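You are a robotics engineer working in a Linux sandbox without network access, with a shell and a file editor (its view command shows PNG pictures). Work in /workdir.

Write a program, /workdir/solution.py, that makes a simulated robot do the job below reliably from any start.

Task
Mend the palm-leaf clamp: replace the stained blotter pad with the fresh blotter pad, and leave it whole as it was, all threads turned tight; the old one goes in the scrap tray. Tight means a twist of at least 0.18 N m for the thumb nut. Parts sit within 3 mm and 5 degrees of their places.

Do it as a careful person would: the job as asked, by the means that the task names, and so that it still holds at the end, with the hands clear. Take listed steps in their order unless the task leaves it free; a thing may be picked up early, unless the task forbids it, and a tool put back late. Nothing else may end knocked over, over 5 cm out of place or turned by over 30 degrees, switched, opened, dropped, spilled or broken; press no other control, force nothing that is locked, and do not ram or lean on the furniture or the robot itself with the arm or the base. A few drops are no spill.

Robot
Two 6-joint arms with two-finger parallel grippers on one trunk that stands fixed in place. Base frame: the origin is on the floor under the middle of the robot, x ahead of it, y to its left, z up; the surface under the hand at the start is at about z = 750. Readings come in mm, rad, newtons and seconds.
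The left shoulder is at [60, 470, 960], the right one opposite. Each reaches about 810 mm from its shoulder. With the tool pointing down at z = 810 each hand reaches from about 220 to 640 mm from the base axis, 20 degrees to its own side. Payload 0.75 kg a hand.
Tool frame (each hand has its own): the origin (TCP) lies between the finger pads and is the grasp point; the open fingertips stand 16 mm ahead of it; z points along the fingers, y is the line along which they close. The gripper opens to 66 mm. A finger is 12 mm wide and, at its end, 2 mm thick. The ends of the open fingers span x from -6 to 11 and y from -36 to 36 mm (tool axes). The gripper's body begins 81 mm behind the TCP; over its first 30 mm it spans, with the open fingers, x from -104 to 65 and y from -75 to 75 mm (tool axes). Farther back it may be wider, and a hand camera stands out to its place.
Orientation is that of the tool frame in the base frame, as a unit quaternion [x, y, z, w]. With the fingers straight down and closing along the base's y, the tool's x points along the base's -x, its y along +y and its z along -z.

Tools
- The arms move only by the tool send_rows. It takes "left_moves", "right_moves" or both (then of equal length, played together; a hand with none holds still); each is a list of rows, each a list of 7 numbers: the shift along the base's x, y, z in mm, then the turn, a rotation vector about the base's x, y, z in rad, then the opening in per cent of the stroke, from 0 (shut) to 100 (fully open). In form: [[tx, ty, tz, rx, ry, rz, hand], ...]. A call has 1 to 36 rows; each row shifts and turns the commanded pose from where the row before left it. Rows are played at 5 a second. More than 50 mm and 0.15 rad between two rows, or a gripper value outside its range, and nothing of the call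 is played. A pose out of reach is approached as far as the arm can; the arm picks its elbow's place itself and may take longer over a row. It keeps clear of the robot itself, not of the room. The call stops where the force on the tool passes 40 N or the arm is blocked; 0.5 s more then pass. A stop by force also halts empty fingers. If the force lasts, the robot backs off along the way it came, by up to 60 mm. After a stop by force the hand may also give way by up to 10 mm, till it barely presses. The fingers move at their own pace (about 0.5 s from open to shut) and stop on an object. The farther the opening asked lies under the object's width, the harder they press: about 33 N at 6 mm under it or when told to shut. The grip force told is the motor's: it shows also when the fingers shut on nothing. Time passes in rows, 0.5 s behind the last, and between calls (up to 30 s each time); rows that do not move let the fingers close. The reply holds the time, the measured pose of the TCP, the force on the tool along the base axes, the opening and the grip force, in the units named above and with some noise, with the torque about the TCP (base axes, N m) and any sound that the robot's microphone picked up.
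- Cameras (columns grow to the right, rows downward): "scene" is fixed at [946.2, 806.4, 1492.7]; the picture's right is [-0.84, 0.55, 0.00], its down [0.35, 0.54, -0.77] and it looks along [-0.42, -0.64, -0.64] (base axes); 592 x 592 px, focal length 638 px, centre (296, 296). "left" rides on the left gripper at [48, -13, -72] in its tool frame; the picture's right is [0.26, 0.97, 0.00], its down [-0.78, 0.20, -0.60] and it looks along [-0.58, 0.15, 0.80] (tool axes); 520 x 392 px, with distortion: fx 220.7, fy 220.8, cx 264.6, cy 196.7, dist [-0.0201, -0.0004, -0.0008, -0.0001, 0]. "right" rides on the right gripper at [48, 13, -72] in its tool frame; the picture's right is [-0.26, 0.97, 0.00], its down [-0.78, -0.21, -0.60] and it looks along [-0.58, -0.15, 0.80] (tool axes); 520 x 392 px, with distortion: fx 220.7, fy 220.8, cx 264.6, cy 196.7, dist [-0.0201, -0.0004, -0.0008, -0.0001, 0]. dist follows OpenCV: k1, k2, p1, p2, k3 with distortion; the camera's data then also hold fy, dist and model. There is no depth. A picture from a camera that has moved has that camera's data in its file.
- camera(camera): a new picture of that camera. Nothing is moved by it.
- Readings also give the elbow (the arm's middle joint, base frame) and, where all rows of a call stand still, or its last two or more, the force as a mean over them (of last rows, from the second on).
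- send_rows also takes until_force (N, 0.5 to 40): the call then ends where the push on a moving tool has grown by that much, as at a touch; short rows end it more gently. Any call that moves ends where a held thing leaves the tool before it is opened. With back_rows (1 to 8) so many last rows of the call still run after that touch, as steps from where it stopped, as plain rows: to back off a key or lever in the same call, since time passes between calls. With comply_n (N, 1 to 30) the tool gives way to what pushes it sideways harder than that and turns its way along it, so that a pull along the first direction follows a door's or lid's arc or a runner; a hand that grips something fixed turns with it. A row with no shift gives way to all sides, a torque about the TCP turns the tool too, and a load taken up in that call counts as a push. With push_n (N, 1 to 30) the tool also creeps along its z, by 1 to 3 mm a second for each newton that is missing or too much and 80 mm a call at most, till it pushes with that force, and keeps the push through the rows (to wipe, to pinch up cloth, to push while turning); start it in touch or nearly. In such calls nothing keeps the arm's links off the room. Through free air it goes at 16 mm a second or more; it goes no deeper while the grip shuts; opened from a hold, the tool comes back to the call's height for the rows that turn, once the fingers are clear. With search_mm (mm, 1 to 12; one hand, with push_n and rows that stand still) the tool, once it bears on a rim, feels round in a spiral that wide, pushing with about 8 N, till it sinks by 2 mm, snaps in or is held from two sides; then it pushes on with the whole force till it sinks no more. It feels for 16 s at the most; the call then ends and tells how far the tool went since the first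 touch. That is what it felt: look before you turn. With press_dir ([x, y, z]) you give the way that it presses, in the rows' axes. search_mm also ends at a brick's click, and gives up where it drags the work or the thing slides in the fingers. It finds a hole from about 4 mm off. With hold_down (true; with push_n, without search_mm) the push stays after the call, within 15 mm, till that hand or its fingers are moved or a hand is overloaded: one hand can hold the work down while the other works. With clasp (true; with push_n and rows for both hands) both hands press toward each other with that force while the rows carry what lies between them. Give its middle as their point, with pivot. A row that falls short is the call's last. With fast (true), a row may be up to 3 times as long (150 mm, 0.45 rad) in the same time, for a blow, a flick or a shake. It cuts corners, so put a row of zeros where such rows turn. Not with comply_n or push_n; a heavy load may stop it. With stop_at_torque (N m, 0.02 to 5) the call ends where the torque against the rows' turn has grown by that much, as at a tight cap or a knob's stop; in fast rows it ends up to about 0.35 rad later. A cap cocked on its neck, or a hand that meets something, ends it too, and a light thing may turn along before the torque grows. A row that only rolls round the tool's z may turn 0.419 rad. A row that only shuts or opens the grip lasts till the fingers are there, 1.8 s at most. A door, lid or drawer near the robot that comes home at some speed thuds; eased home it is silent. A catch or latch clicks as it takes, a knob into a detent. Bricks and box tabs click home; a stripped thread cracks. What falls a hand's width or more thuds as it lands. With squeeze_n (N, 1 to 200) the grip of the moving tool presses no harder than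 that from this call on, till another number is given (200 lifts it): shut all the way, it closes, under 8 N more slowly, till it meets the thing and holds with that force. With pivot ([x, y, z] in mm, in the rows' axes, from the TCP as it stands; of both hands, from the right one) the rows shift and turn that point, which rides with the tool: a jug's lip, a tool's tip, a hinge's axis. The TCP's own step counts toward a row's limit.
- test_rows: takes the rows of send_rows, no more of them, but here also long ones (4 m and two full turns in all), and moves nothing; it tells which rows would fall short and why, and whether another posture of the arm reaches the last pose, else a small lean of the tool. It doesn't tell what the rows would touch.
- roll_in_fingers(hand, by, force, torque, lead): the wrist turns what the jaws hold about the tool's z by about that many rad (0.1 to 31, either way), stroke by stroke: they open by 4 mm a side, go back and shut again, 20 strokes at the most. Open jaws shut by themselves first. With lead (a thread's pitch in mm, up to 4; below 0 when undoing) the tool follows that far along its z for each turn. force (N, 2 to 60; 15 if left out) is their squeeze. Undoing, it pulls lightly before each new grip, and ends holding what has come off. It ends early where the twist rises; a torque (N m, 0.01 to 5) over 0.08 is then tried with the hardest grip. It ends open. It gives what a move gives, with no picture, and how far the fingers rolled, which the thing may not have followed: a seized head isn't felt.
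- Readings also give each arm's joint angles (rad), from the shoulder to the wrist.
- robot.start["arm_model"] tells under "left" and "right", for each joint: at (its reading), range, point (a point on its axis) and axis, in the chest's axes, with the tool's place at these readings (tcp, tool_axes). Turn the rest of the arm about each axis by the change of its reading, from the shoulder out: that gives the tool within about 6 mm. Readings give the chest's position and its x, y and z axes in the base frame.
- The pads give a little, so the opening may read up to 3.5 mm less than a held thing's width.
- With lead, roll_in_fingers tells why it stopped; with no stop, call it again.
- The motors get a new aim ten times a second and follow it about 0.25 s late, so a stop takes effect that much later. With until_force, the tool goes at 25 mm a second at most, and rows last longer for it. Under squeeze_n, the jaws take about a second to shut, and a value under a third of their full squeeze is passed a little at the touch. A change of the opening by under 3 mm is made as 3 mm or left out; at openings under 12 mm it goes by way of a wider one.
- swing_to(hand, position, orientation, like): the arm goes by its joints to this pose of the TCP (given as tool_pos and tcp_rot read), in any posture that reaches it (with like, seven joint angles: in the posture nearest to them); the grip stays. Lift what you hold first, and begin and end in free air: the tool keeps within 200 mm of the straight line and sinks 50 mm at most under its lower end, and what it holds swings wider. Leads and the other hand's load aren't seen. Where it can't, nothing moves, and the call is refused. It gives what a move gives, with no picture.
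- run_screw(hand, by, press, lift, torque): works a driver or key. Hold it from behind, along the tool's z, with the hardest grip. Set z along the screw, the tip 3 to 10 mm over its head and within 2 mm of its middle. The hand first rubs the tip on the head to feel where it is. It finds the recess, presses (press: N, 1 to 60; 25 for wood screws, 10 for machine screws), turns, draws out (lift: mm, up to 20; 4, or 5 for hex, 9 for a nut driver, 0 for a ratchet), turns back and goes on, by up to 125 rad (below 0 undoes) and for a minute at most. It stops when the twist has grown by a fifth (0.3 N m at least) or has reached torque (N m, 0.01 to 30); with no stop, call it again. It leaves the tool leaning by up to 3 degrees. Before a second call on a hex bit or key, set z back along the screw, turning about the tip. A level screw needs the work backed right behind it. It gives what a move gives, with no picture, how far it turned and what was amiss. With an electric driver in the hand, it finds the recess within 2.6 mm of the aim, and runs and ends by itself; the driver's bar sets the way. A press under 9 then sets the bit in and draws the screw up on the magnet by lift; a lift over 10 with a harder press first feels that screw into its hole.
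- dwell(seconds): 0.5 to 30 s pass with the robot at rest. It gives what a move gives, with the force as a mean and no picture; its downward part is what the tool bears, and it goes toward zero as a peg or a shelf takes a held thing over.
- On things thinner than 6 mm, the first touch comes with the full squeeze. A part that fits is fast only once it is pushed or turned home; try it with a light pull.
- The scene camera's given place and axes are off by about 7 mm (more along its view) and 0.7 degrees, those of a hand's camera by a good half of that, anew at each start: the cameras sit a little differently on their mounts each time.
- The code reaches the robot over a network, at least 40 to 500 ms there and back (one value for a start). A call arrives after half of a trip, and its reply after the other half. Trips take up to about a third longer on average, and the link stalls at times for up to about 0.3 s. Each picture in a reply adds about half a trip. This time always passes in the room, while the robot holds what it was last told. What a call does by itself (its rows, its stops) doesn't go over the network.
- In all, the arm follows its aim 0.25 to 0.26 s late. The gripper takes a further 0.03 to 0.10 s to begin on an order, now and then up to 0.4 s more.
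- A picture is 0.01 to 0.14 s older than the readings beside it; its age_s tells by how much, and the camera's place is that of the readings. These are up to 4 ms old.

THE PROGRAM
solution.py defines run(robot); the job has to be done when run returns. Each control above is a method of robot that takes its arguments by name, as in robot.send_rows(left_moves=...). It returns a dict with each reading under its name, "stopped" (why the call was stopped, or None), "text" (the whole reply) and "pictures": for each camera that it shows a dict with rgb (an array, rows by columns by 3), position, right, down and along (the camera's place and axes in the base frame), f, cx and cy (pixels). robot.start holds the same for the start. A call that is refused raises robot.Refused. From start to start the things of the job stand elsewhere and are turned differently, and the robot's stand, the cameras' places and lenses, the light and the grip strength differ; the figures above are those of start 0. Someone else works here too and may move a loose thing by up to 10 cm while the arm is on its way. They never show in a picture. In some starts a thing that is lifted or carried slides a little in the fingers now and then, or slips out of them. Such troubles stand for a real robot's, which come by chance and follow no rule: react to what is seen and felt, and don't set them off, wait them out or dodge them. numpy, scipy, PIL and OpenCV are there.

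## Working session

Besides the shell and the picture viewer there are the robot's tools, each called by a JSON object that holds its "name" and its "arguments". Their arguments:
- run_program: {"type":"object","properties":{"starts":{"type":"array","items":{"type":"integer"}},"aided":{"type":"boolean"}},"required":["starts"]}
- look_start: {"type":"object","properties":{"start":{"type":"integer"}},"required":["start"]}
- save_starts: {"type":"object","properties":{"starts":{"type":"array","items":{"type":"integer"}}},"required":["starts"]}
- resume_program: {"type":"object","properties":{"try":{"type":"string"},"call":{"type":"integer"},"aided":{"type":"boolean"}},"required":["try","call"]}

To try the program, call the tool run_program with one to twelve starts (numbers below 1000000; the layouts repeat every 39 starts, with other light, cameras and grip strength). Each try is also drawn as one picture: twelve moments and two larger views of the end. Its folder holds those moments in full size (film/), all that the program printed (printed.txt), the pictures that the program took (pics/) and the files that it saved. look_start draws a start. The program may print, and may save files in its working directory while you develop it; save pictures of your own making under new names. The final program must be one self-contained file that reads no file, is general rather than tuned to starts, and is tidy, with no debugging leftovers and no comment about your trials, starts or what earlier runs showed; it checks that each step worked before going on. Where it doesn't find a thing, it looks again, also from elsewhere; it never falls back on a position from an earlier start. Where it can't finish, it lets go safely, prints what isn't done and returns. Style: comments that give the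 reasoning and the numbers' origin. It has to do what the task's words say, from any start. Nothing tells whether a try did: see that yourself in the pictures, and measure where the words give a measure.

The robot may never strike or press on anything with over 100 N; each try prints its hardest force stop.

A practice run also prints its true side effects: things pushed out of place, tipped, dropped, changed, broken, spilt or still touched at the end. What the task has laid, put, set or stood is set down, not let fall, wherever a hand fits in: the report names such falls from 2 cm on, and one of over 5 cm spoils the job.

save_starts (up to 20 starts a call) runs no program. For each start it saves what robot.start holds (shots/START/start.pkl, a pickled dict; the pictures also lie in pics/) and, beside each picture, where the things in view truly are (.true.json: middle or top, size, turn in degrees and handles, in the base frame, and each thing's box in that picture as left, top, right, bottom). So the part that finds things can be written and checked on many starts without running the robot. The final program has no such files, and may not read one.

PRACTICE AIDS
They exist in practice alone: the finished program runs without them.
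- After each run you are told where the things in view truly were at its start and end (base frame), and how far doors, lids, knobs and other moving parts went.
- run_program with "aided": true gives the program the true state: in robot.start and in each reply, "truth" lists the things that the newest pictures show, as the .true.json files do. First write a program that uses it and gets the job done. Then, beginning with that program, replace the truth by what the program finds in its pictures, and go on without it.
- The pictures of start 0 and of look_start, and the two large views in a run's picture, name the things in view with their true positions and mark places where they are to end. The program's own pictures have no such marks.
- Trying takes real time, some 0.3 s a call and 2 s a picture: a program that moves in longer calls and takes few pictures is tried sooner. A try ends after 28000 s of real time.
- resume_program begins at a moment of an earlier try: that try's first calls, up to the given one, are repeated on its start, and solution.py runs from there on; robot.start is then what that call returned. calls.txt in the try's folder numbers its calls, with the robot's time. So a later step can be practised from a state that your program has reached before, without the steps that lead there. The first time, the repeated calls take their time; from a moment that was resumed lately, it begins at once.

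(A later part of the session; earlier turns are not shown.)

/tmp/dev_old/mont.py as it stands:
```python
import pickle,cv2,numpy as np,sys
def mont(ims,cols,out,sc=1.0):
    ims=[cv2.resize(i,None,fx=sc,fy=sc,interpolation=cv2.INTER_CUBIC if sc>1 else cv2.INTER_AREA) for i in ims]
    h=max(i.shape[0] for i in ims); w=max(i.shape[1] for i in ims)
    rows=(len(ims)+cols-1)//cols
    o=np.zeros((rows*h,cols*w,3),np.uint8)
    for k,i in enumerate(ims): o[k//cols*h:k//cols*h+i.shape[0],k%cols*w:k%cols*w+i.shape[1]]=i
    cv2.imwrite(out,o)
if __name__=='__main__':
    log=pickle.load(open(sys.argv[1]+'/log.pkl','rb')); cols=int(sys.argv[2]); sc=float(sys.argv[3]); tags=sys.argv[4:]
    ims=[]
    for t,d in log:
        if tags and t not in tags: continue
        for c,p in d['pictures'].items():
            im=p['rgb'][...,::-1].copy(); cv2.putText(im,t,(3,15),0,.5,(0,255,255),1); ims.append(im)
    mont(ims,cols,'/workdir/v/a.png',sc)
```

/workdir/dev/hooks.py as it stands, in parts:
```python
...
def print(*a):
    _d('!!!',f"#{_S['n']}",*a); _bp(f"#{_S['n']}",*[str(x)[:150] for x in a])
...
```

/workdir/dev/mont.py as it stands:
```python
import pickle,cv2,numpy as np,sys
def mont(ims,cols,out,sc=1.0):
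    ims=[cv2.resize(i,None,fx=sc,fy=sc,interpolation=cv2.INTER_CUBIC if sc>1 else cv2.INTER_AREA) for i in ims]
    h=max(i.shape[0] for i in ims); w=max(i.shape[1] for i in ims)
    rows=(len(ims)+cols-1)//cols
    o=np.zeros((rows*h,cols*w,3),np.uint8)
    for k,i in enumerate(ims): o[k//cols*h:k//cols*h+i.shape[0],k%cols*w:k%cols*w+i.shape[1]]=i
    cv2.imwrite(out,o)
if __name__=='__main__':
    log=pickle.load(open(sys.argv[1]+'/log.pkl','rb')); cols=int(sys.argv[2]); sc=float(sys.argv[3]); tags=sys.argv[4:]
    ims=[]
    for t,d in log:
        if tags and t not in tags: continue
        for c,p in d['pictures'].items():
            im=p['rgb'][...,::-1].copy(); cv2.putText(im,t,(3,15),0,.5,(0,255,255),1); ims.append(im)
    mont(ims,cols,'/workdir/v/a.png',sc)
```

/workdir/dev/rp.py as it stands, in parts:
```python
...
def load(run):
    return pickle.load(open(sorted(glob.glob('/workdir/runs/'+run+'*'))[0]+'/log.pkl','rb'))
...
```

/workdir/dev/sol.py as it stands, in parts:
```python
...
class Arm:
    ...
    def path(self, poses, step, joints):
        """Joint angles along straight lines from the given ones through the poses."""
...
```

```bash
cd /workdir && cat dev/hooks.py dev/chaos.py dev/res.sh dev/mock.py dev/fell.py
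```

```text
# ======== DEV HOOKS
import pickle as _pk, copy as _cp, time as _tm, os as _os, traceback as _tb
np.set_printoptions(precision=2,suppress=True,linewidth=250)
_LOG=[]; _LAG=[]; _S=dict(truth=None,n=0,match=[],job=None,pic=None,f=None,extra=0)
_bp=print
def _d(*a):
    if _S['f'] is None: _S['f']=open('dbg.txt','w')
    _bp(*a,file=_S['f'],flush=True)
def print(*a):
    _d('!!!',f"#{_S['n']}",*a); _bp(f"#{_S['n']}",*[str(x)[:150] for x in a])
_NAMES={'clamp':'clamp bed','stained pad':'stained blotter pad','fresh pad':'fresh blotter pad','top pad':'blotter pad','pale bundle':'pale leaf bundle','board':'clamp board','scrap tray':'scrap tray','left nut':'thumb nut','right nut':'thumb nut'}
class _Rob:
    def __init__(s,r): s.r=r; s.start=r.start; s.Refused=r.Refused
    def __getattr__(s,n):
        def f(**k):
            d=getattr(s.r,n)(**k); _S['n']+=1
            if n=='camera':
                _S['truth']=d.get('truth'); p=dict(d['pictures'][k['camera']]); p['rgb']=cv2.imencode('.png',p['rgb'])[1]; _S['pic']=p
            else: _S['t']=d.get('t')
            if d.get('stopped'): _d('   STOP',_S['n'],d['stopped'][:200])
            for l in d.get('text','').split('\n'):
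                if 'sound' in l or 'heard' in l: _d('   SOUND',_S['n'],l[:200])
            return d
        return f
def _true(thing,near=None):
    c=[t for t in _S['truth'] or [] if t['name']==_NAMES.get(thing.name) and 'centre' in t]
    if not c: return None
    if near is not None: c.sort(key=lambda t:np.linalg.norm(np.array(t['centre'])-near))
    return c[0]
def _tt(thing,near):
    t=_true(thing,near); return '' if t is None else f"true {t['centre']} {t['yaw']} {t['tilt']}"
_match=match
def match(view,thing,place,x,prior,expected=None):
    r=_match(view,thing,place,x,prior,expected); _S['match'].append((round(float(r[2]),2),int(r[0]@prior@r[0]))); return r
_locate=Arm.locate
def locate(self,thing,radius=15.,turn=.12,still=False,view=None,around=None):
    view=view or self.view(); _S['match']=[]; st=_pk.dumps((self,thing)); t0=_tm.process_time()
    ok=_locate(self,thing,radius,turn,still,view,around)
    _LOG.append(dict(kind='locate',n=_S['n'],pic=_S['pic'],state=st,args=(radius,turn,still),around=around,ok=ok,truth=_S['truth'],gap=view.gap,joints=view.joints,pose=thing.pose))
    P=thing.pose
    _d(f"  #{_S['n']} see {self.name[0]} {thing.name}",'still' if still else '','askew' if thing.askew else '',_S['match'],'OK' if ok else 'FAIL',
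      *([] if P is None else [P[:3,3].round(1),round(np.degrees(yaw_of(P)),1)]),_tt(thing,None if P is None else P[:3,3]),'err',np.degrees(self.error).round(2),f'{_tm.process_time()-t0:.1f}s')
    return ok
Arm.locate=locate
_check=Arm.check_hold
def check_hold(self):
    _S['match']=[]; st=_pk.dumps((self,self.held)); H=self.hold; ok=None
    try:
        ok=_check(self); return ok
    finally:
        _LOG.append(dict(kind='hold',n=_S['n'],pic=_S['pic'],state=st,truth=_S['truth'],gap=self.gap(),joints=self.read_joints(),hold=self.hold))
        x=untwist(inverse(H)@self.hold); P=self.held_pose(); c=apply(P,(0,0,self.held.height/2))
        _d(f"  #{_S['n']} hold {self.held.name}",_S['match'],'OK' if ok else 'FAIL','gap',self.gap(),'moved',x[:3].round(1),np.degrees(x[3:]).round(1),'at',c.round(1),'tilt',np.degrees(P[:2,2]).round(1),_tt(self.held,c))
Arm.check_hold=check_hold
_fo=Arm.follow
def follow(self,path,noise=None,settle=False):
    j0=self.read_joints(); num=self.lag.numbers.copy(); d0=self.drag.copy()
    try: _fo(self,path,noise,settle)
    finally:
        _LAG.append(dict(n=_S['n'],arm=self.name,start=j0,path=np.array(path)-self.error,end=self.read_joints(),cmd=self.read_joints(self.command),noise=noise,settle=settle,drag=self.drag.copy(),drag0=d0,F=self.reply[self.name+'_ft_force'],
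            num=num,lever=self.lever(path[-1]),held=self.held and self.held.name,adrift=self.adrift))
        T=self.forward(path[-1]); R=self.tool()
        _d(f"     #{_S['n']} {'down' if settle else 'move'}{'' if noise else '*'}",self.name[0],T[:3,3].round(0),'miss',(R[:3,3]-T[:3,3]).round(1),np.degrees(rotvec(R[:3,:3]@T[:3,:3].T)).round(1),'F',self.reply[self.name+'_ft_force'],'r',int(self.stretch(T)))
Arm.follow=follow
_sw=Arm.sweep
def sweep(self,poses):
    _sw(self,poses); T=self.tool()
    _d(f"     #{_S['n']} sweep",(T[:3,3]-poses[-1][:3,3]).round(1),np.degrees(rotvec(T[:3,:3]@poses[-1][:3,:3].T)).round(1),'F',self.reply[self.name+'_ft_force'],'Mz',self.reply[self.name+'_moment'][2],'gap',self.gap())
Arm.sweep=sweep
_gr=Arm.grip
def grip(self,thing):
    b=self.tool()[:3,3]
    try: _gr(self,thing)
    finally: _d(f"     #{_S['n']} grip",thing.name,'gap',self.gap(),'force',self.reply[self.name+'_grip_force'],'moved',(self.tool()[:3,3]-b).round(1))
Arm.grip=grip
def _gs(self):
    d=dict(self.__dict__); d.pop('robot',None); d['reply']={k:v for k,v in d['reply'].items() if k not in('pictures','truth','text','arm_model')}; return d
Arm.__getstate__=_gs
Job.__getstate__=lambda s:{k:v for k,v in s.__dict__.items() if k not in('robot','mishaps')}
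def _wrap(name):
    f=getattr(Job,name)
    def g(self,*a,**k):
        _d(f"#{_S['n']} t={_S.get('t')} {name}",[getattr(x,'name','') for x in a if hasattr(x,'name')])
        if name=='recover': _pk.dump((self,_S['n'],True),open(f"ck_{_S['n']}.pkl",'wb'))
        r=f(self,*a,**k)
        if name=='survey': cv2.imwrite('map.png',cv2.resize(255*self.blocked,None,fx=4,fy=4,interpolation=0))
        if name=='find_again': _d('   TRUTH',[(t['name'],t['centre'],t['yaw'],t['tilt']) for t in _S['truth'] or [] if 'centre' in t])
        return r
    g.__name__=name; setattr(Job,name,g)
for _n in 'pull_clear look_for survey search calibrate take_plate set_down sight_posts put_on_posts unscrew start_thread tighten take_nut recover find_again empty_hands give_up'.split():
    if hasattr(Job,_n): _wrap(_n)
_att=Job.attempt
def attempt(self,step,*things):
    _d(f"=== #{_S['n']} t={_S.get('t')} STEP",self.steps[0][0]); _pk.dump((self,_S['n'],False),open(f"ck_{_S['n']}.pkl",'wb')); _att(self,step,*things)
Job.attempt=attempt
_co=Job.comes_off
def comes_off(self,arm):
    b=arm.tool()[:3,3]; r=_co(self,arm); _d('     pull',r,(arm.tool()[:3,3]-b).round(1),'grip',arm.reply[arm.name+'_grip_force']); return r
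Job.comes_off=comes_off
_op=on_posts
def on_posts(view,camera,clamp):
    P=_op(view,camera,clamp); _d('     posts',(untwist(inverse(clamp.pose)@P)[[0,1,5]]*[1,1,57.3]).round(2),P[:2,3].round(1),round(np.degrees(yaw_of(P)),2)); return P
_sl=Arm.slide
def slide(self,shift):
    b=self.tool()[:3,3]; _d('     slide',shift); _sl(self,shift); _d('     slid',self.tool()[:3,3]-b)
Arm.slide=slide
_CK=None
def _run(robot,orig=run):
    if _CK is None: return orig(robot)
    import base64,zlib
    job,_S['n'],rec=_pk.loads(zlib.decompress(base64.b64decode(_CK)))
    job.robot=robot; job.mishaps=(Mishap,robot.Refused,ValueError)
    for a in job.arms: a.robot=robot
    _patch(job)
    if rec:
        step,*things=job.steps[0][1:]; first=[1]
        def again(*things):
            if first: first.pop(); raise Mishap('resumed')
            return step(*things)
        name=job.steps[0][0]; _att(job,again,*things) if _S.get('safe',0) else None
        if not _S.get('safe',0):
            try: _att(job,again,*things)
            except Failure as f: print('FAILURE',f); return job.give_up()
        job.steps.pop(0)
    job.work()
def _patch(job): pass
def run(robot):
    import sys,types
    m=types.ModuleType('sol'); m.__dict__.update(globals()); sys.modules['sol']=m
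    for c in (Arm,Thing,Tray,Plate,Nut,Clamp,Job,View,Lag): c.__module__='sol'
    try: _run(_Rob(robot))
    except Exception:
        _d(_tb.format_exc()); _bp(_tb.format_exc()[-500:])
    finally: _pk.dump(_LOG,open('log.pkl','wb')); _pk.dump(_LAG,open('lag.pkl','wb')); _d('END',_S.get('t'),_tm.process_time()); _bp('END',_S.get('t'))
Job.look_over=Job.finish

# ======== practice only: open the fingers in mid-carry, to see how things land and whether they are got back
_C=dict(trig=None,done=set(),rng=None,stop_after='put the stained pad into the scrap tray')
def _truth(rob,tag):
    for cam in ('scene',):
        t=rob.camera(camera=cam).get('truth') or []
    _d('   '+tag,[(x['name'],x['centre'],x['yaw'],x['tilt']) for x in t if 'centre' in x and 'book' not in x['name'] and x['name'] not in('leaflet','dark leaf bundle','scrap tray')])
_lift=Job.lift
def lift(self,arm,thing):
    if _C['rng'] is None: _C['rng']=np.random.default_rng(int(abs(self.arms[0].home[0,3])*1000)+_SEED)
    on=thing in self.clamp.plates or thing in self.clamp.nuts
    _C['trig']=None; _lift(self,arm,thing)
    if on and thing.name not in _C['done'] and _C['rng'].random()<_P[isinstance(thing,Nut)]:
        _C['trig']=_C['rng'].uniform(0,75); _C['done'].add(thing.name); _C['thing']=thing
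Job.lift=lift
_SEED=0; _P=(1,1)
_ga=_Rob.__getattr__
def _ga2(s,n):
    f=_ga(s,n)
    if n!='send_rows': return f
    def g(**k):
        if _C['trig'] is None: return f(**k)
        key=[x for x in k if x.endswith('_moves')][0]; rows=k[key]
        for i,r in enumerate(rows):
            d=np.hypot(*r[:2])
            if d>_C['trig'] and d>5:
                a=_C['trig']/d; _C['trig']=None
                new=rows[:i]+[[a*x for x in r[:6]]+[r[6]]]+[[.7*x for x in r[:6]]+[min(100,r[6]+45)],[0]*6+[min(100,r[6]+45)]]
                rep=dict(f(**{key:new})); rep['stopped']='CHAOS '+_C['thing'].name; _truth(s,'FELL '+_C['thing'].name); return rep
            _C['trig']-=d
        return f(**k)
    return g
_Rob.__getattr__=_ga2
_att2=Job.attempt
def attempt(self,step,*things):
    name=self.steps[0][0]
    try: _att2(self,step,*things)
    except Failure as f:
        print('STEP FAILED',name,f); _truth(self.robot,'LEFT')
        if self.active.held or self.blocked is None: raise
        self.lost=None
        for t in self.loose: t.askew=False
        if things and things[0] in self.clamp.plates+self.clamp.nuts: raise
    if name==_C['stop_after']: del self.steps[1:]
Job.attempt=attempt
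#!/bin/bash
# res.sh RUN N [extra.py]: solution.py that goes on from checkpoint ck_N.pkl of that run
cd /workdir
python - <<P > /tmp/ck.py
import glob,zlib,base64
f=sorted(glob.glob('/workdir/runs/$1*/ck_$2.pkl'))[0]
print('_CK='+repr(base64.b64encode(zlib.compress(open(f,'rb').read())).decode()))
P
[ -n "$3" ] && cat $3 >> /tmp/ck.py
dev/build.sh /tmp/ck.py
"""Crude kinematic mock (no vision) that shakes out plain errors in the job logic.  mock.py START [slip-call ...]"""
import sys,pickle,json,glob,types; sys.path.insert(0,'/workdir/dev')
import sol
from sol import *
np.set_printoptions(precision=1,suppress=True,linewidth=200)
class Refused(Exception): pass
class Rob:
    Refused=Refused
    def __init__(s,n,slips=(),verbose=False):
        s.start=pickle.load(open(f'/workdir/shots/{n}/start.pkl','rb')); s.r=dict(s.start); s.n=0; s.t=0; s.slips=list(slips); s.carry=0; s.v=verbose
        tr={t['name']:t for t in json.load(open(glob.glob(f'/workdir/shots/{n}/pics/*scene*.true.json')[0]))['things']}
        for f in glob.glob(f'/workdir/shots/{n}/pics/*.true.json'):
            tr.update({t['name']:t for t in json.load(open(f))['things']})
        P=lambda k:flat(*tr[k]['centre'][:2],TABLE,np.radians(tr[k]['yaw'])%np.pi)
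        C=P('clamp bed'); s.W={'clamp':C,'fresh pad':P('fresh blotter pad'),'scrap tray':P('scrap tray')}
        for k,z in(('stained pad',38),('pale bundle',48),('top pad',61),('board',71)): s.W[k]=raised(C,z)
        s.W['left nut']=C@pose(p=(65,0,87)); s.W['right nut']=C@pose(p=(-65,0,87))
        s.H={'stained pad':10,'fresh pad':10,'top pad':10,'pale bundle':13,'board':16,'left nut':16,'right nut':16}
        s.turns={'left nut':0.,'right nut':0.}; s.A={k:Arm(s,k) for k in('left','right')}; s.cmd={k:a.home for k,a in s.A.items()}; s.q={k:a.zero for k,a in s.A.items()}; s.held={'left':None,'right':None}
    def fall(s,k):
        P=s.W[k]; z=TABLE
        for o,Q in s.W.items():
            d=np.abs(apply(inverse(Q),P[:3,3]))
            if o==k or Q[2,3]>P[2,3]+2: continue
            if o=='scrap tray' and d[0]<145 and d[1]<50: z=max(z,TABLE+4)
            elif o=='clamp' and d[0]<145 and d[1]<35: z=max(z,TABLE+38)
            elif o in s.H and 'nut' not in o and d[0]<125 and d[1]<35: z=max(z,Q[2,3]+s.H[o])
        if 'nut' in k and k in s.turns: return
        s.W[k]=flat(*P[:2,3],z,yaw_of(P))
    def goto(s,h,T,op):
        a=s.A[h]; q=a.solve(T,s.q[h],605); lag=np.array([0,.018,.006,0,0,0]); old=a.forward(s.q[h]); q=q+lag; R=a.forward(q); Mz=0; F=0; stop=None
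        if s.held[h]:
            k,H=s.held[h]
            if op>(20 if 'nut' in k else 48): s.held[h]=None; s.fall(k); s.v and k not in s.turns and print('  put',k,s.W[k][:3,3])
            elif k in s.turns:
                d=rotvec(R[:3,:3]@old[:3,:3].T)[2]; s.turns[k]+=d/2/np.pi; Mz=.05*(d<0)+max(0,-s.turns[k])*6.28*.155
                s.W[k][2,3]=837+np.clip(s.turns[k],0,5.5)
                if s.turns[k]>5.9 and abs(d)<.03 and (R@H)[2,3]>s.W[k][2,3]+3: del s.turns[k]; s.W[k]=R@H
                elif (R@H)[2,3]>s.W[k][2,3]+3: F=-14; R=R.copy(); R[2,3]=old[2,3]; q=a.solve(R,q,605)
                else: s.held[h]=(k,inverse(R)@s.W[k])
            else:
                s.W[k]=R@H
                if 'nut' in k and s.W[k][2,3]<841.5 and R[2,3]<old[2,3] and any(np.linalg.norm(apply(s.W['clamp'],(x,0,90))-s.W[k][:3,3])<4 for x in(65,-65)): s.turns[k]=5.
                s.carry+=1
                if s.slips and s.carry==s.slips[0]: s.slips.pop(0); s.held[h]=None; s.fall(k); stop='the held thing left the tool'; print('  SLIP',k,s.W[k][:3,3])
        elif op<48:
            for k,hh in s.H.items():
                p=apply(inverse(s.W[k]),apply(R,(0,0,14)))
                if 0<p[2]<hh and abs(p[1])<6 and abs(p[0])<(8 if 'nut' in k else 120) and op<(20 if 'nut' in k else 48): s.held[h]=(k,inverse(R)@s.W[k])
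        s.q[h]=q; s.cmd[h]=T; g=op if not s.held[h] else 26 if 'nut' in s.held[h][0] else 53 if s.held[h][0]=='board' else 49
        s.r=dict(s.r); s.r.update({h+'_tool_pos':R[:3,3],h+'_tcp_rot':Rotation.from_matrix(R[:3,:3]).as_quat(),h+'_joint angles':np.insert(q,2,0),h+'_finger_gap':g,h+'_ft_force':[0,0,F],h+'_moment':[0,0,Mz],'stopped':stop})
        if stop: s.cmd[h]=R
        s.op=op; return stop
    def send_rows(s,**k):
        (h,rows),=[(n[:-6],v) for n,v in k.items() if n.endswith('_moves')]; s.n+=1; s.t+=.9+.2*len(rows)
        assert 0<len(rows)<=36
        for r in rows:
            T=s.cmd[h]; turn=np.linalg.norm(r[3:6]); assert np.linalg.norm(r[:3])<=50 and (turn<=.15 or turn<=.419 and np.linalg.norm(np.cross(r[3:6],T[:3,2]))<.02 and np.linalg.norm(r[:3])<2),r
            if s.goto(h,pose(rot(r[3:6])@T[:3,:3],T[:3,3]+r[:3]),r[6]*.66): break
        return s.r
    def swing_to(s,hand,position,orientation,like):
        s.n+=1; s.t+=3; s.goto(hand,pose(Rotation.from_quat(orientation).as_matrix(),position),s.r[hand+'_finger_gap']-8*bool(s.held[hand])); return s.r
class V:
    def __init__(s,j): s.joints=j
    def from_above(s,c,cam,xs,ys,z):
        x,y=np.meshgrid(xs,ys); return np.where(x<165,-1.,1.)
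def view(self,p=None): self.robot.n+=1; self.robot.t+=.5; return V(self.read_joints())
def locate(self,thing,radius=15.,turn=.12,still=False,view=None,around=None):
    view=view or self.view(); P=self.robot.W[thing.name]; around=thing.pose[:2,3] if around is None else around
    if np.abs(P[:2,3]-around).max()>radius or (not thing.askew and abs(P[2,3]-thing.rest)>5): return False
    thing.pose=P.copy(); return True
def check_hold(self):
    if not self.grips(self.held): raise Mishap('left the fingers')
    self.hold=inverse(self.tool())@self.robot.W[self.held.name]; return True
Arm.view,Arm.locate,Arm.check_hold=view,locate,check_hold
sol.on_posts=lambda v,c,cl:cl.pose; sol.find_mount=lambda v,n:n
if __name__=='__main__':
    r=Rob(int(sys.argv[1]),map(int,sys.argv[2:]),True); run(r); print(r.n,round(r.t),r.carry,r.turns,{k:P[:3,3] for k,P in r.W.items()})
import sys,glob,re,numpy as np
N={'left nut':'thumb nut','right nut':'thumb nut','board':'clamp board','top pad':'blotter pad','pale bundle':'pale leaf bundle','stained pad':'stained blotter pad'}
for f in sorted(glob.glob(f'/workdir/runs/{sys.argv[1]}*/dbg.txt')):
    L=open(f).read().split('\n'); bed=None
    for i,l in enumerate(L):
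        m=re.match(r'   FELL ([a-z ]+) (\[.*)',l)
        if not m: continue
        T=eval(m[2]); bed=next((np.array(t[1]) for t in T if t[0]=='clamp bed'),bed)
        later=[eval(x[9:]) for x in L[i:i+14] if x.startswith('   TRUTH')]
        if later: T=later[0]
        if bed is None: bed=next(np.array(t[1]) for t in T if t[0]=='clamp bed')
        c=[(tuple(int(v) for v in np.array(t[1])-(bed[0],bed[1],750)),t[2],t[3]) for t in T if t[0]==N[m[1]] and not(t[0]=='blotter pad' and t[1][2]==770 and abs(t[1][0]-bed[0])<4) and not (t[1][2]==845 and abs(t[1][0]-bed[0])<3 and t[3]==0)]
        see=next((x for x in L[i:] if ' see ' in x),'')
        print(f.split('/')[-2][9:],re.search(r'#\d+',see)[0] if see else '',m[1],c,'|',re.sub(r'.*askew|true.*|err.*','',see)[-90:])
```

```bash
cd /workdir && ls runs | tr '\n' ' '; echo; for f in runs/02[257]*/dbg.txt runs/028*/dbg.txt; do awk -v f=$(basename $(dirname $f)) '/^=== /{step=$0} /take_plate|set_down|take_nut|unscrew|put_on_posts|start_thread/{w=$0} /STOP/{ if ($0 !~ /CHAOS/) print f, substr(step,index(step,"STEP")+5,30), "|", w, "|", substr($0,1,90)}' $f; done
```

```text
003_start0 004_start0 004_start1 005_start0 006_start0 007_start0 008_start0 009_start0 010_start0 011_start0 012_start0 013_start0 014_start0 015_start0 016_start0 017_start0 018_start0 019_start0 020_start0 021_start0 022_start1 022_start11 022_start16 022_start22 023_start0 024_start0 024_start16 025_start0 025_start1 025_start11 025_start14 025_start16 025_start2 025_start22 025_start30 027_start0 027_start1 027_start11 027_start12 027_start14 027_start22 027_start29 027_start30 027_start4 027_start9 028_start10 028_start16 028_start19 028_start22 028_start29 028_start3 028_start32 028_start38 028_start5 028_start6 
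025_start11 put the top pad on | #467 t=783.9 put_on_posts ['left', 'top pad'] |    STOP 468 stopped in row 5 (left hand): the held thing left the tool; the commanded pose
025_start14 take the board off | #288 t=525.7 set_down ['left'] |    STOP 289 stopped in row 5 (left hand): the held thing left the tool; the commanded pose
025_start14 take the board off | #303 t=551.9 take_plate ['left', 'board'] |    STOP 306 stopped in row 4 (left hand): the force on the tool passed its limit at 42 N (
025_start14 take the board off | #309 t=560.4 take_plate ['left', 'board'] |    STOP 314 stopped in row 3 (left hand): the force on the tool passed its limit at 48 N (
025_start14 take the board off | #317 t=570.3 take_plate ['left', 'board'] |    STOP 322 stopped in row 4 (left hand): the force on the tool passed its limit at 44 N (
025_start14 take the board off | #325 t=580.5 take_plate ['left', 'board'] |    STOP 330 stopped in row 4 (left hand): the force on the tool passed its limit at 43 N (
025_start2 screw the right nut tight | #617 t=1028.5 take_nut ['left', 'right nut'] |    STOP 625 stopped in row 6 (left hand): the held thing left the tool; the commanded pose
027_start1 screw the right nut tight | #614 t=1034.8 take_nut ['left', 'right nut'] |    STOP 619 stopped in row 3 (left hand): the force on the tool passed its limit at 40 N (
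027_start11 put the stained pad into the s | #328 t=557.4 take_plate ['left', 'stained pad'] |    STOP 335 stopped in row 13 (left hand): the held thing left the tool; the commanded pos
027_start11 put the pale bundle on | #445 t=756.2 put_on_posts ['left', 'pale bundle'] |    STOP 446 stopped in row 7 (left hand): the held thing left the tool; the commanded pose
027_start14 put the pale bundle on | #407 t=789.7 take_plate ['left', 'pale bundle'] |    STOP 415 stopped in row 4 (left hand): the held thing left the tool; the commanded pose
027_start30 put the stained pad into the s | #244 t=376.1 take_plate ['left', 'stained pad'] |    STOP 255 stopped in row 11 (left hand): the held thing left the tool; the commanded pos
027_start30 put the pale bundle on | #361 t=580.1 take_plate ['left', 'pale bundle'] |    STOP 368 stopped in row 4 (left hand): the held thing left the tool; the commanded pose
027_start4 screw the right nut tight | #561 t=867.0 take_nut ['left', 'right nut'] |    STOP 571 stopped in row 5 (left hand): the held thing left the tool; the commanded pose
028_start32 take the left nut off | #119 t=161.8 take_nut ['left', 'left nut'] |    STOP 122 stopped in row 5 (left hand): the force on the tool passed its limit at 40 N (
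028_start32 take the left nut off | #125 t=168.8 take_nut ['left', 'left nut'] |    STOP 128 stopped in row 5 (left hand): the force on the tool passed its limit at 40 N (
```

View /workdir/start0/pics/000_scene.png

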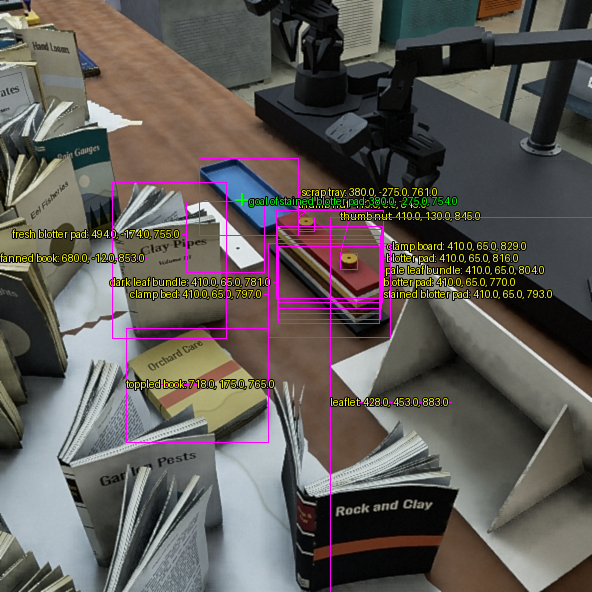

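```bash
cd /workdir && python dev/fell.py 028 | cut -c1-170; cat dev/pics.py dev/rq.py; ls runs/028_start32/pics | head -5
```

```text
10 #118 left nut [((-127, 42, 8), -163.0, 180)] |  [(0.0, 54), (1.0, 1), (1.0, 0)] FAIL [395.1 168.7 873.8] 77.6 
10 #217 right nut [] |  [(1.0, 20)] OK [329.1  40.4 749.8] 60.7  
16 #115 left nut [((-24, 61, 95), -132.0, 0)] |  [(1.0, 1)] OK [390.5  76.8 838.1] 66.0 
16 #208 right nut [((-110, 41, 8), -156.0, 0), ((-123, -68, 8), -129.0, 0)] |  [(0.35, 0), (1.0, 0)] OK [287.9 -57.  751. ] 45.6 
16 #245 board [((-84, 3, 18), -84.0, 157)] |  [(0.88, 16), (0.99, 4)] OK [327.3  17.3 760. ] 95.6 
19 #118 left nut [((-6, 70, 98), -117.0, 35)] |  [(0.88, 2), (0.82, 7), (0.8, 9), (0.84, 2), (0.95, 0)] OK [498.2 185.  825.9] 81.0 
19 #278 right nut [((-6, 70, 98), -115.0, 32), ((-54, -66, 8), -130.0, 0)] |  [(0.68, 9), (1.0, 0)] OK [447.9  46.8 750.8] 67.1 
22 #118 left nut [((-50, 47, 8), -152.0, 0)] |  [(0.26, 0), (1.0, 0)] OK [354.6   7.8 753.8] 47.6 
22 #208 right nut [((-50, 47, 8), -152.0, 0), ((-16, -68, 98), -75.0, 52)] | 74, 4), (0.75, 0), (0.71, 0), (0.72, 1), (0.7, 0), (0.69, 0)] OK [347.1  19.6 739.5] 84.1 
22 #238 board [((-83, -35, 16), -76.0, 8)] |  [(0.51, 5), (0.97, 0)] OK [319.7 -67.7 753.1] 105.5 
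22 #293 top pad [] | ), (0.35, 5), (0.39, 5), (0.36, 13), (0.42, 10), (0.36, 0)] OK [302.  -28.  776.2] 109.7  
22 #346 pale bundle [((-70, -60, 16), -90.0, 4)] | , (0.0, 346), (0.54, 12), (0.66, 27), (0.0, 334), (0.57, 12)] OK [334.2 -90.3 760.9] 92.0 
22 #422 stained pad [((-65, -50, 20), -87.0, 179)] |  [(0.56, 1), (1.0, 0)] OK [339.5 -79.5 765. ] 94.6 
29 #110 left nut [((-22, 58, 95), -130.0, 0)] |  [(1.0, 2)] OK [432.  221.5 836.8] 65.7 
29 #206 right nut [((-100, 38, 8), -110.0, 0), ((-20, -66, 95), -126.0, 0)] |  [(1.0, 0)] OK [432.5  97.1 837.4] 72.8 
29 #240 board [] |  [(0.35, 0), (1.0, 0)] OK [298.5 154.6 749.6] 95.7  
29 #288 top pad [] |  [(0.74, 3), (0.98, 4)] OK [386.7 155.8 759.8] 87.7  
29 #380 pale bundle [] |  [(0.98, 18)] OK [373.7 160.6 751.9] 85.4  
29 #571 stained pad [] |  [(0.54, 0), (1.0, 7)] OK [405.8 153.  761.5] 88.4  
3 #112 left nut [((-61, 48, 8), -161.0, 0)] |  [(0.0, 52), (1.0, 0)] OK [403.1 167.  754.4] 40.3 
3 #280 right nut [((-110, 32, 8), 110.0, 0), ((-72, -57, 8), -115.0, 0)] |  [(0.28, 1), (1.0, 0)] OK [392.5  62.4 751.3] 81.7 
3 #318 board [((-70, 6, 8), -90.0, 0)] |  [(0.54, 10), (1.0, 0)] OK [393.6 126.3 750.1] 91.7 
32 #111 left nut [((-100, 33, 13), -170.0, 90)] |  [(0.25, 0), (1.0, 1), (1.0, 0)] FAIL [400.4 213.7 874.6] 83.3 
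32 #222 right nut [((-100, 34, 13), -170.0, 90), ((-115, -73, 13), 98.0, 90)] |  [(0.0, 85)] FAIL [390.3  90.3 861.5] 74.6 
32 #270 board [((-60, -2, 16), -91.0, 16)] |  [(0.43, 0), (1.0, 2)] OK [349.4 153.8 757.3] 87.8 
32  top pad [((1, -1, 66), -90.0, 0)] | 
38 #132 left nut [((-60, 51, 8), -161.0, 0)] |  [(0.0, 54), (1.0, 0)] OK [396.  115.6 750.9] 37.4 
38 #329 right nut [((-113, 39, 8), 117.0, 0), ((-88, 34, 12), 151.0, 52)] |  [(0.0, 80)] FAIL [409.4   0.5 856.4] 79.5 
38 #361 board [((-70, -8, 19), -93.0, 26)] |  [(0.99, 22)] OK [382.2  57.7 762.9] 86.9 
38 #573 top pad [((-57, 5, 22), -90.0, 137)] | 71), (0.64, 5), (0.4, 23), (0.0, 199), (0.68, 29), (0.36, 2)] OK [530.7 -90.7 811.2] 78.7 
38 #608 pale bundle [((-83, 2, 32), -88.0, 180)] |  [(0.29, 0)] FAIL [431.3  67.7 857.9] 90.0 
38  stained pad [((0, -1, 43), -90.0, 0)] | 
5 #111 left nut [((-25, 63, 95), -134.0, 0)] |  [(1.0, 2)] OK [399.7 124.2 837.5] 65.9 
5 #268 right nut [((-112, 54, 8), -156.0, 0), ((-16, -65, 95), -79.0, 0)] |  [(1.0, 0)] OK [411.   -2.3 836.9] 80.6 
5 #302 board [((-81, -1, 8), -96.0, 180)] |  [(0.38, 0), (1.0, 0)] OK [344.7  60.2 749.1] 84.7 
6 #112 left nut [((-61, 60, 8), -165.0, 0)] |  [(0.0, 42), (1.0, 0)] OK [340.  124.8 753.2] 34.1 
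6  right nut [((-109, 55, 8), 115.0, 0), ((0, -65, 100), -78.0, 0)] | 
"""pics.py RUN cols scale [call numbers...] -> v/a.png (pictures of a run, labelled by camera-call number)"""
import sys,glob,cv2,re
sys.path.insert(0,'/workdir/dev')
from mont import mont
run=sorted(glob.glob('/workdir/runs/'+sys.argv[1]+'*'))[0]; cols=int(sys.argv[2]); sc=float(sys.argv[3]); want=[int(a) for a in sys.argv[4:]]
fs=[f for f in sorted(glob.glob(run+'/pics/*.png'),key=lambda f:int(f.split('/')[-1].split('_')[0])) if not f.split('/')[-1].startswith('000')]
calls=[int(l.split()[0]) for l in open(run+'/calls.txt') if l.strip().endswith('camera')]
calls=calls[len(calls)-len(fs):] if len(calls)>=len(fs) else calls
ims=[]
for c,f in zip(calls,fs):
    if want and c not in want: continue
    im=cv2.imread(f); cv2.putText(im,f'{c} {f.split("_")[-1][0]}',(3,18),0,.6,(0,255,255),2); ims.append(im)
mont(ims,cols,'/workdir/v/a.png',sc)
"""rq.py cols scale RUN:n,n,nc ... : overlays from several runs"""
import sys; sys.path.insert(0,'/workdir/dev')
from rp import *
ims=[]
for spec in sys.argv[3:]:
    run,ns=spec.split(':'); log={e['n']:e for e in load(run)}
    for n in ns.split(','):
        arm,thing,view,ok,P=replay(log[int(n.rstrip('c'))]); print(run,n,thing.name,ok,[m[2:] for m in M],getattr(sol,'DBG',[])[-1:])
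        Ts=[(max(M,key=lambda m:m[2])[1],(0,255,0) if ok else (0,0,255))] if M else []
        im=draw(view,thing,Ts,colour=n.endswith('c')); cv2.putText(im,run[4:]+' '+n,(5,30),0,1,(0,255,255),2); ims.append(im)
mont(ims,int(sys.argv[1]),'/workdir/v/a.png',float(sys.argv[2])/2)
000_left.json
000_left.png
000_right.json
000_right.png
000_scene.json
```

```bash
cd /workdir && grep -n -A16 'pull_clear' runs/028_start5/dbg.txt | cut -c1-210 | head -60; grep -c pull_clear runs/028*/dbg.txt
```

```text
281:#302 t=512.4 pull_clear ['left', 'board']
282-     #303 move l [388.  78. 971.] miss [ 1.3 -3.1 19.5] [-1.9 -1.2 -0.1] F [0.3, -1.1, -3.6] r 547
283-     #305 move l [341.  61. 834.] miss [ 0.3 -1.4  1.6] [ 0.1 -0.1  0.2] F [0.2, -0.7, 2.5] r 471
284-  #306 see l board  askew [(1.0, 0)] OK [345.8  61.1 749.5] 85.3 true [329.0, 64.0, 758.0] -96.0 180 err [-1.58  0.08 -0.96  4.37 -2.62  0.74] 0.1s
285-     #307 down l [342.  62. 790.] miss [-0.1  0.4  0.7] [-0.1  0.1 -0.1] F [0.6, 0.8, -0.8] r 466
286-  #308 see l board  askew [(1.0, 0)] OK [346.5  60.9 749.3] 85.4 true [329.0, 64.0, 758.0] -96.0 180 err [-1.57  0.08 -0.95  4.37 -2.62  0.74] 0.1s
287-     #310 move* l [337.  62. 844.] miss [-13.6  -4.9  -0.5] [-0.3  0.5  0.4] F [1.7, -1.6, -5.5] r 464
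288-#310 t=533.0 look_for ['board']
289-  #311 see l board  askew [(1.0, 0)] OK [343.   61.4 749.4] 87.0 true [326.0, 64.0, 758.0] -94.0 180 err [-1.58  0.08 -0.96  4.37 -2.62  0.74] 0.5s
290-#311 t=533.0 look_for ['right nut']
291-  #312 see l right nut   [(1.0, 0)] OK [284.9 113.4 749.6] -9.4 true [269.0, 117.0, 758.0] 123.0 0 err [-1.58  0.08 -0.97  4.36 -2.62  0.73] 0.1s
292-#312 t=533.0 look_for ['left nut']
293-  #313 see l left nut   [(1.0, 0), (1.0, 0)] OK [286.7  61.4 749.3] 65.8 true [269.0, 65.0, 758.0] 113.0 0 err [-1.58  0.08 -0.98  4.36 -2.62  0.73] 0.1s
294:#313 t=533.0 pull_clear ['left', 'board']
295-     #314 move l [324.  57. 889.] miss [-14.7  -3.6  -0.1] [-0.4  0.8  0.3] F [0.4, -1.3, -5.1] r 472
296-     #316 move l [339.  62. 834.] miss [ 1.  -0.4  1.6] [0.  0.1 0.1] F [0.7, -0.8, 2.6] r 471
297-  #317 see l board  askew [(1.0, 0)] OK [343.2  61.1 749.9] 87.0 true [326.0, 64.0, 758.0] -94.0 180 err [-1.58  0.08 -0.98  4.36 -2.62  0.73] 0.1s
298-     #318 down l [339.  61. 790.] miss [-0.7  0.6  0.6] [-0.2 -0.1  0. ] F [-1.5, 1.7, 0.8] r 467
299-  #319 see l board  askew [(1.0, 0)] OK [344.   61.3 749.5] 87.2 true [326.0, 64.0, 758.0] -94.0 180 err [-1.58  0.08 -0.98  4.36 -2.62  0.73] 0.1s
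300-     #321 move* l [334.  61. 845.] miss [-15.1  -5.4  -0.8] [-0.4  0.8 -0.1] F [0.1, -0.7, -4.4] r 465
301-#321 t=551.7 look_for ['board']
302-  #322 see l board  askew [(1.0, 0)] OK [340.6  61.1 749.6] 88.3  err [-1.58  0.08 -0.98  4.36 -2.62  0.73] 0.5s
303-#322 t=551.7 look_for ['right nut']
304-  #323 see l right nut   [(1.0, 0)] OK [284.8 113.1 749.8] -9.4  err [-1.58  0.08 -0.99  4.36 -2.62  0.73] 0.1s
305-#323 t=551.7 look_for ['left nut']
306-  #324 see l left nut   [(1.0, 0), (1.0, 0)] OK [286.5  61.4 749.4] 65.8  err [-1.58  0.07 -0.99  4.35 -2.62  0.73] 0.1s
307:#324 t=551.7 pull_clear ['left', 'board']
308-     #325 move l [318.  56. 889.] miss [-14.   -5.6   0.2] [-0.4  0.8  0.2] F [0.8, -2.3, -4.4] r 473
309-     #327 move l [336.  61. 835.] miss [ 2.1 -1.5 -0.1] [0.1 0.1 0.1] F [0.4, -0.6, 2.3] r 471
310-  #328 see l board  askew [(1.0, 0)] OK [341.  61. 750.] 88.3  err [-1.58  0.07 -0.99  4.35 -2.62  0.73] 0.1s
311-     #329 down l [337.  61. 790.] miss [-1.1 -0.9  0.2] [-0.   0.1 -0.4] F [-1.0, -0.6, -0.5] r 467
312-  #330 see l board  askew [(1.0, 0)] OK [341.7  60.9 749.5] 88.5  err [-1.58  0.07 -0.99  4.35 -2.62  0.73] 0.1s
313-     #332 move* l [332.  60. 845.] miss [-14.7  -3.8  -2.4] [-0.1  0.8  0.4] F [0.9, -0.6, -6.6] r 466
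314-#332 t=570.4 look_for ['board']
315-  #333 see l board  askew [(1.0, 0)] OK [339.   61.2 749.7] 89.3  err [-1.58  0.07 -1.    4.35 -2.62  0.73] 0.6s
316-#333 t=570.4 look_for ['right nut']
317-  #334 see l right nut   [(1.0, 0)] OK [284.9 113.1 749.6] -9.4  err [-1.58  0.07 -1.    4.35 -2.62  0.73] 0.1s
318-#334 t=570.4 look_for ['left nut']
319-  #335 see l left nut   [(1.0, 0), (1.0, 0)] OK [286.6  61.4 749.6] 65.8  err [-1.58  0.07 -1.01  4.35 -2.62  0.73] 0.1s
320:#335 t=570.4 pull_clear ['left', 'board']
321-     #336 move l [317.  56. 889.] miss [-13.7  -3.1  -1.7] [-0.3  0.8  0.7] F [-0.5, -0.8, -4.5] r 473
322-     #338 move l [335.  61. 835.] miss [1.8 1.4 1.1] [ 0.2 -0.2  0.5] F [0.0, -0.7, 2.6] r 471
323-  #339 see l board  askew [(1.0, 0)] OK [339.2  61.4 750. ] 89.3  err [-1.58  0.07 -1.01  4.35 -2.62  0.73] 0.1s
324-     #340 down l [335.  61. 790.] miss [ 0.4  1.1 -0.6] [ 0.  -0.1  0. ] F [-1.2, 3.5, 0.6] r 466
325-  #341 see l board  askew [(1.0, 0)] OK [339.8  61.2 749.7] 89.5  err [-1.58  0.06 -1.01  4.35 -2.62  0.73] 0.1s
326-     #343 move* l [331.  62. 845.] miss [-15.6  -6.2  -0.1] [-0.3  0.7  0.4] F [0.8, -1.9, -4.5] r 465
327-#343 t=589.1 look_for ['board']
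328-  #344 see l board  askew [(1.0, 0)] OK [337.9  61.3 749.7] 89.6 true [321.0, 65.0, 758.0] -91.0 180 err [-1.58  0.07 -1.01  4.35 -2.62  0.73] 0.5s
329-#344 t=589.1 look_for ['right nut']
330-  #345 see l right nut   [(1.0, 0)] OK [284.8 113.3 749.8] -9.4 true [269.0, 117.0, 758.0] 123.0 0 err [-1.58  0.06 -1.02  4.34 -2.62  0.73] 0.1s
331-#345 t=589.1 look_for ['left nut']
332-  #346 see l left nut   [(1.0, 0), (1.0, 0)] OK [286.5  61.4 749.4] 65.8 true [269.0, 65.0, 758.0] 113.0 0 err [-1.58  0.06 -1.02  4.34 -2.62  0.72] 0.1s
333-!!! #346 Trying again: the left hand can't get round the board.
334-#346 t=589.1 recover []
335-#346 t=589.1 empty_hands []
336-     #349 move l [315.  55. 906.] miss [-16.6  -5.2  -1.5] [-0.2  0.8  0.6] F [0.2, -1.2, -4.9] r 478
--
338:#349 t=595.0 pull_clear ['left', 'board']
339-     #350 move l [299.  50. 915.] miss [-15.7  -5.   -0.7] [-0.1  0.7  0.1] F [0.8, -1.5, -4.2] r 480
340-     #352 move l [334.  61. 835.] miss [-0.2  1.5  0.5] [ 0.1 -0.2  0.1] F [0.1, -0.6, 2.1] r 470
runs/028_start10/dbg.txt:0
runs/028_start16/dbg.txt:15
runs/028_start19/dbg.txt:0
runs/028_start22/dbg.txt:8
runs/028_start29/dbg.txt:21
runs/028_start3/dbg.txt:9
runs/028_start32/dbg.txt:20
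runs/028_start38/dbg.txt:21
runs/028_start5/dbg.txt:5
runs/028_start6/dbg.txt:0
```

```bash
cd /workdir && cat > dev/crop.py <<'E'
"""crop.py cols zoom half RUN:n:name ... : crops of logged pictures round a true box of a thing (all with that name)"""
import sys,glob,pickle,cv2,numpy as np,types
sys.path.insert(0,'/workdir/dev')
from mont import mont
ims=[]
for spec in sys.argv[4:]:
    run,n,name=spec.split(':'); log={e['n']:e for e in pickle.load(open(sorted(glob.glob(f'/workdir/runs/{run}*/log.pkl'))[0],'rb'))}
    for k in n.split(','):
        e=log[int(k)]; im=cv2.imdecode(e['pic']['rgb'],1)[...,::-1].copy(); h=int(sys.argv[3]); z=float(sys.argv[2])
        for t in e['truth'] or []:
            if name in t['name'] and t.get('tilt',0)>10 and 'box' in t:
                b=t['box']; cx,cy=(b[0]+b[2])//2,(b[1]+b[3])//2; p=cv2.copyMakeBorder(im,h,h,h,h,0)
                c=cv2.resize(p[cy:cy+2*h,cx:cx+2*h],None,fx=z,fy=z,interpolation=cv2.INTER_CUBIC); cv2.putText(c,f"{run[9:]} {k} {t['tilt']}",(3,16),0,.5,(0,255,255),1); ims.append(c)
mont(ims,int(sys.argv[1]),'/workdir/v/a.png',1)
E
python - <<'E'
import pickle,glob
for r in ('10','19','22','32','38','6'):
    L=pickle.load(open(glob.glob(f'/workdir/runs/028_start{r}/log.pkl')[0],'rb'))
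    out=[]
    for e in L:
        for t in e['truth'] or []:
            if 'nut' in t['name'] and t.get('tilt',0)>10: out.append((e['n'],int(t['box'][2]-t['box'][0]))) if 'box' in t else None
    print(r,len(out),sorted(out,key=lambda x:-x[1])[:14])
print([t for t in L[-1]['truth'] if 'nut' in t['name']][:1])
E
```

```text
10 0 []
19 0 []
22 0 []
32 0 []
38 0 []
6 0 []
[{'name': 'thumb nut', 'centre': [300.0, 122.0, 758.0], 'size': [28.0, 28.0, 16.0], 'yaw': 115.0, 'tilt': 0, 'foot_top_z': [750.0, 766.0]}]
```

```bash
cd /workdir && cat > dev/crop.py <<'E'
"""crop.py cols zoom half RUN:n,n ... : crops of logged pictures round tilted nuts"""
import sys,glob,pickle,cv2,numpy as np
sys.path.insert(0,'/workdir/dev')
from mont import mont
def where(e):
    p=e['pic']; out=[]
    for t in e['truth'] or []:
        if 'nut' in t['name'] and t.get('tilt',0)>10:
            d=np.array(t['centre'])-p['position']; v=np.array([p['right'],p['down'],p['along']])@d
            out.append((int(p['cx']+p['f']*v[0]/v[2]),int(p['cy']+p['f']*v[1]/v[2]),int(np.linalg.norm(d)),t['tilt']))
    return out
def load(run): return {e['n']:e for e in pickle.load(open(sorted(glob.glob(f'/workdir/runs/{run}*/log.pkl'))[0],'rb'))}
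if __name__=='__main__':
  ims=[]
  for spec in sys.argv[4:]:
    run,n=spec.split(':'); log=load(run)
    for k in n.split(','):
        e=log[int(k)]; im=cv2.imdecode(e['pic']['rgb'],1)[...,::-1].copy(); h=int(sys.argv[3]); z=float(sys.argv[2])
        for cx,cy,d,tilt in where(e):
            p=cv2.copyMakeBorder(im,h+99,h+99,h+99,h+99,0); cx+=99; cy+=99
            c=cv2.resize(p[cy:cy+2*h,cx:cx+2*h],None,fx=z,fy=z,interpolation=cv2.INTER_CUBIC); cv2.putText(c,f"{run[9:]} {k} {tilt} d{d}",(3,16),0,.5,(0,255,255),1); ims.append(c)
  mont(ims,int(sys.argv[1]),'/workdir/v/a.png',1)
E
python - <<'E'
import sys; sys.path.insert(0,'dev')
from crop import *
for r in ('10','19','22','32','38'):
    out=[(n,w[2],w[3]) for n,e in load('028_start'+r).items() for w in where(e) if 30<w[0]<490 and 30<w[1]<360]
    print(r,len(out),sorted(out,key=lambda x:x[1])[:16])
E
```

```text
10 24 [(263, 91, 172), (238, 92, 165), (251, 92, 172), (245, 93, 171), (257, 93, 172), (270, 94, 172), (236, 95, 179), (238, 116, 180), (270, 119, 180), (236, 229, 180), (149, 267, 180), (154, 267, 180), (159, 267, 180), (164, 267, 180), (169, 267, 180), (174, 268, 180)]
19 18 [(346, 80, 32), (331, 81, 32), (332, 81, 32), (345, 81, 32), (325, 123, 32), (341, 123, 32), (340, 124, 32), (355, 124, 32), (354, 125, 32), (336, 136, 32), (272, 184, 32), (282, 193, 32), (118, 203, 35), (290, 207, 32), (278, 243, 32), (317, 349, 32)]
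22 12 [(228, 77, 52), (225, 122, 52), (412, 181, 21), (208, 186, 52), (377, 199, 21), (378, 199, 21), (379, 199, 21), (410, 213, 21), (416, 222, 21), (396, 378, 21), (385, 381, 21), (402, 462, 21)]
32 90 [(294, 96, 90), (298, 96, 90), (307, 97, 90), (319, 98, 90), (337, 98, 90), (296, 99, 90), (328, 99, 90), (436, 99, 90), (346, 100, 90), (358, 100, 90), (367, 100, 90), (376, 100, 90), (385, 100, 90), (397, 100, 90), (406, 100, 90), (415, 100, 90)]
38 83 [(395, 105, 54), (405, 105, 54), (428, 105, 54), (438, 105, 54), (448, 105, 53), (515, 105, 52), (525, 105, 52), (383, 106, 54), (418, 106, 54), (461, 106, 52), (505, 106, 52), (550, 106, 52), (471, 107, 52), (482, 107, 52), (492, 107, 52), (540, 107, 52)]
```

```bash
cd /workdir && python dev/crop.py 5 2.2 55 028_start10:263,238,236,149 028_start19:346,325,272,118 028_start22:228,225,208 028_start32:111,294,436,222 028_start38:395,329
```

```text
(no output)
```

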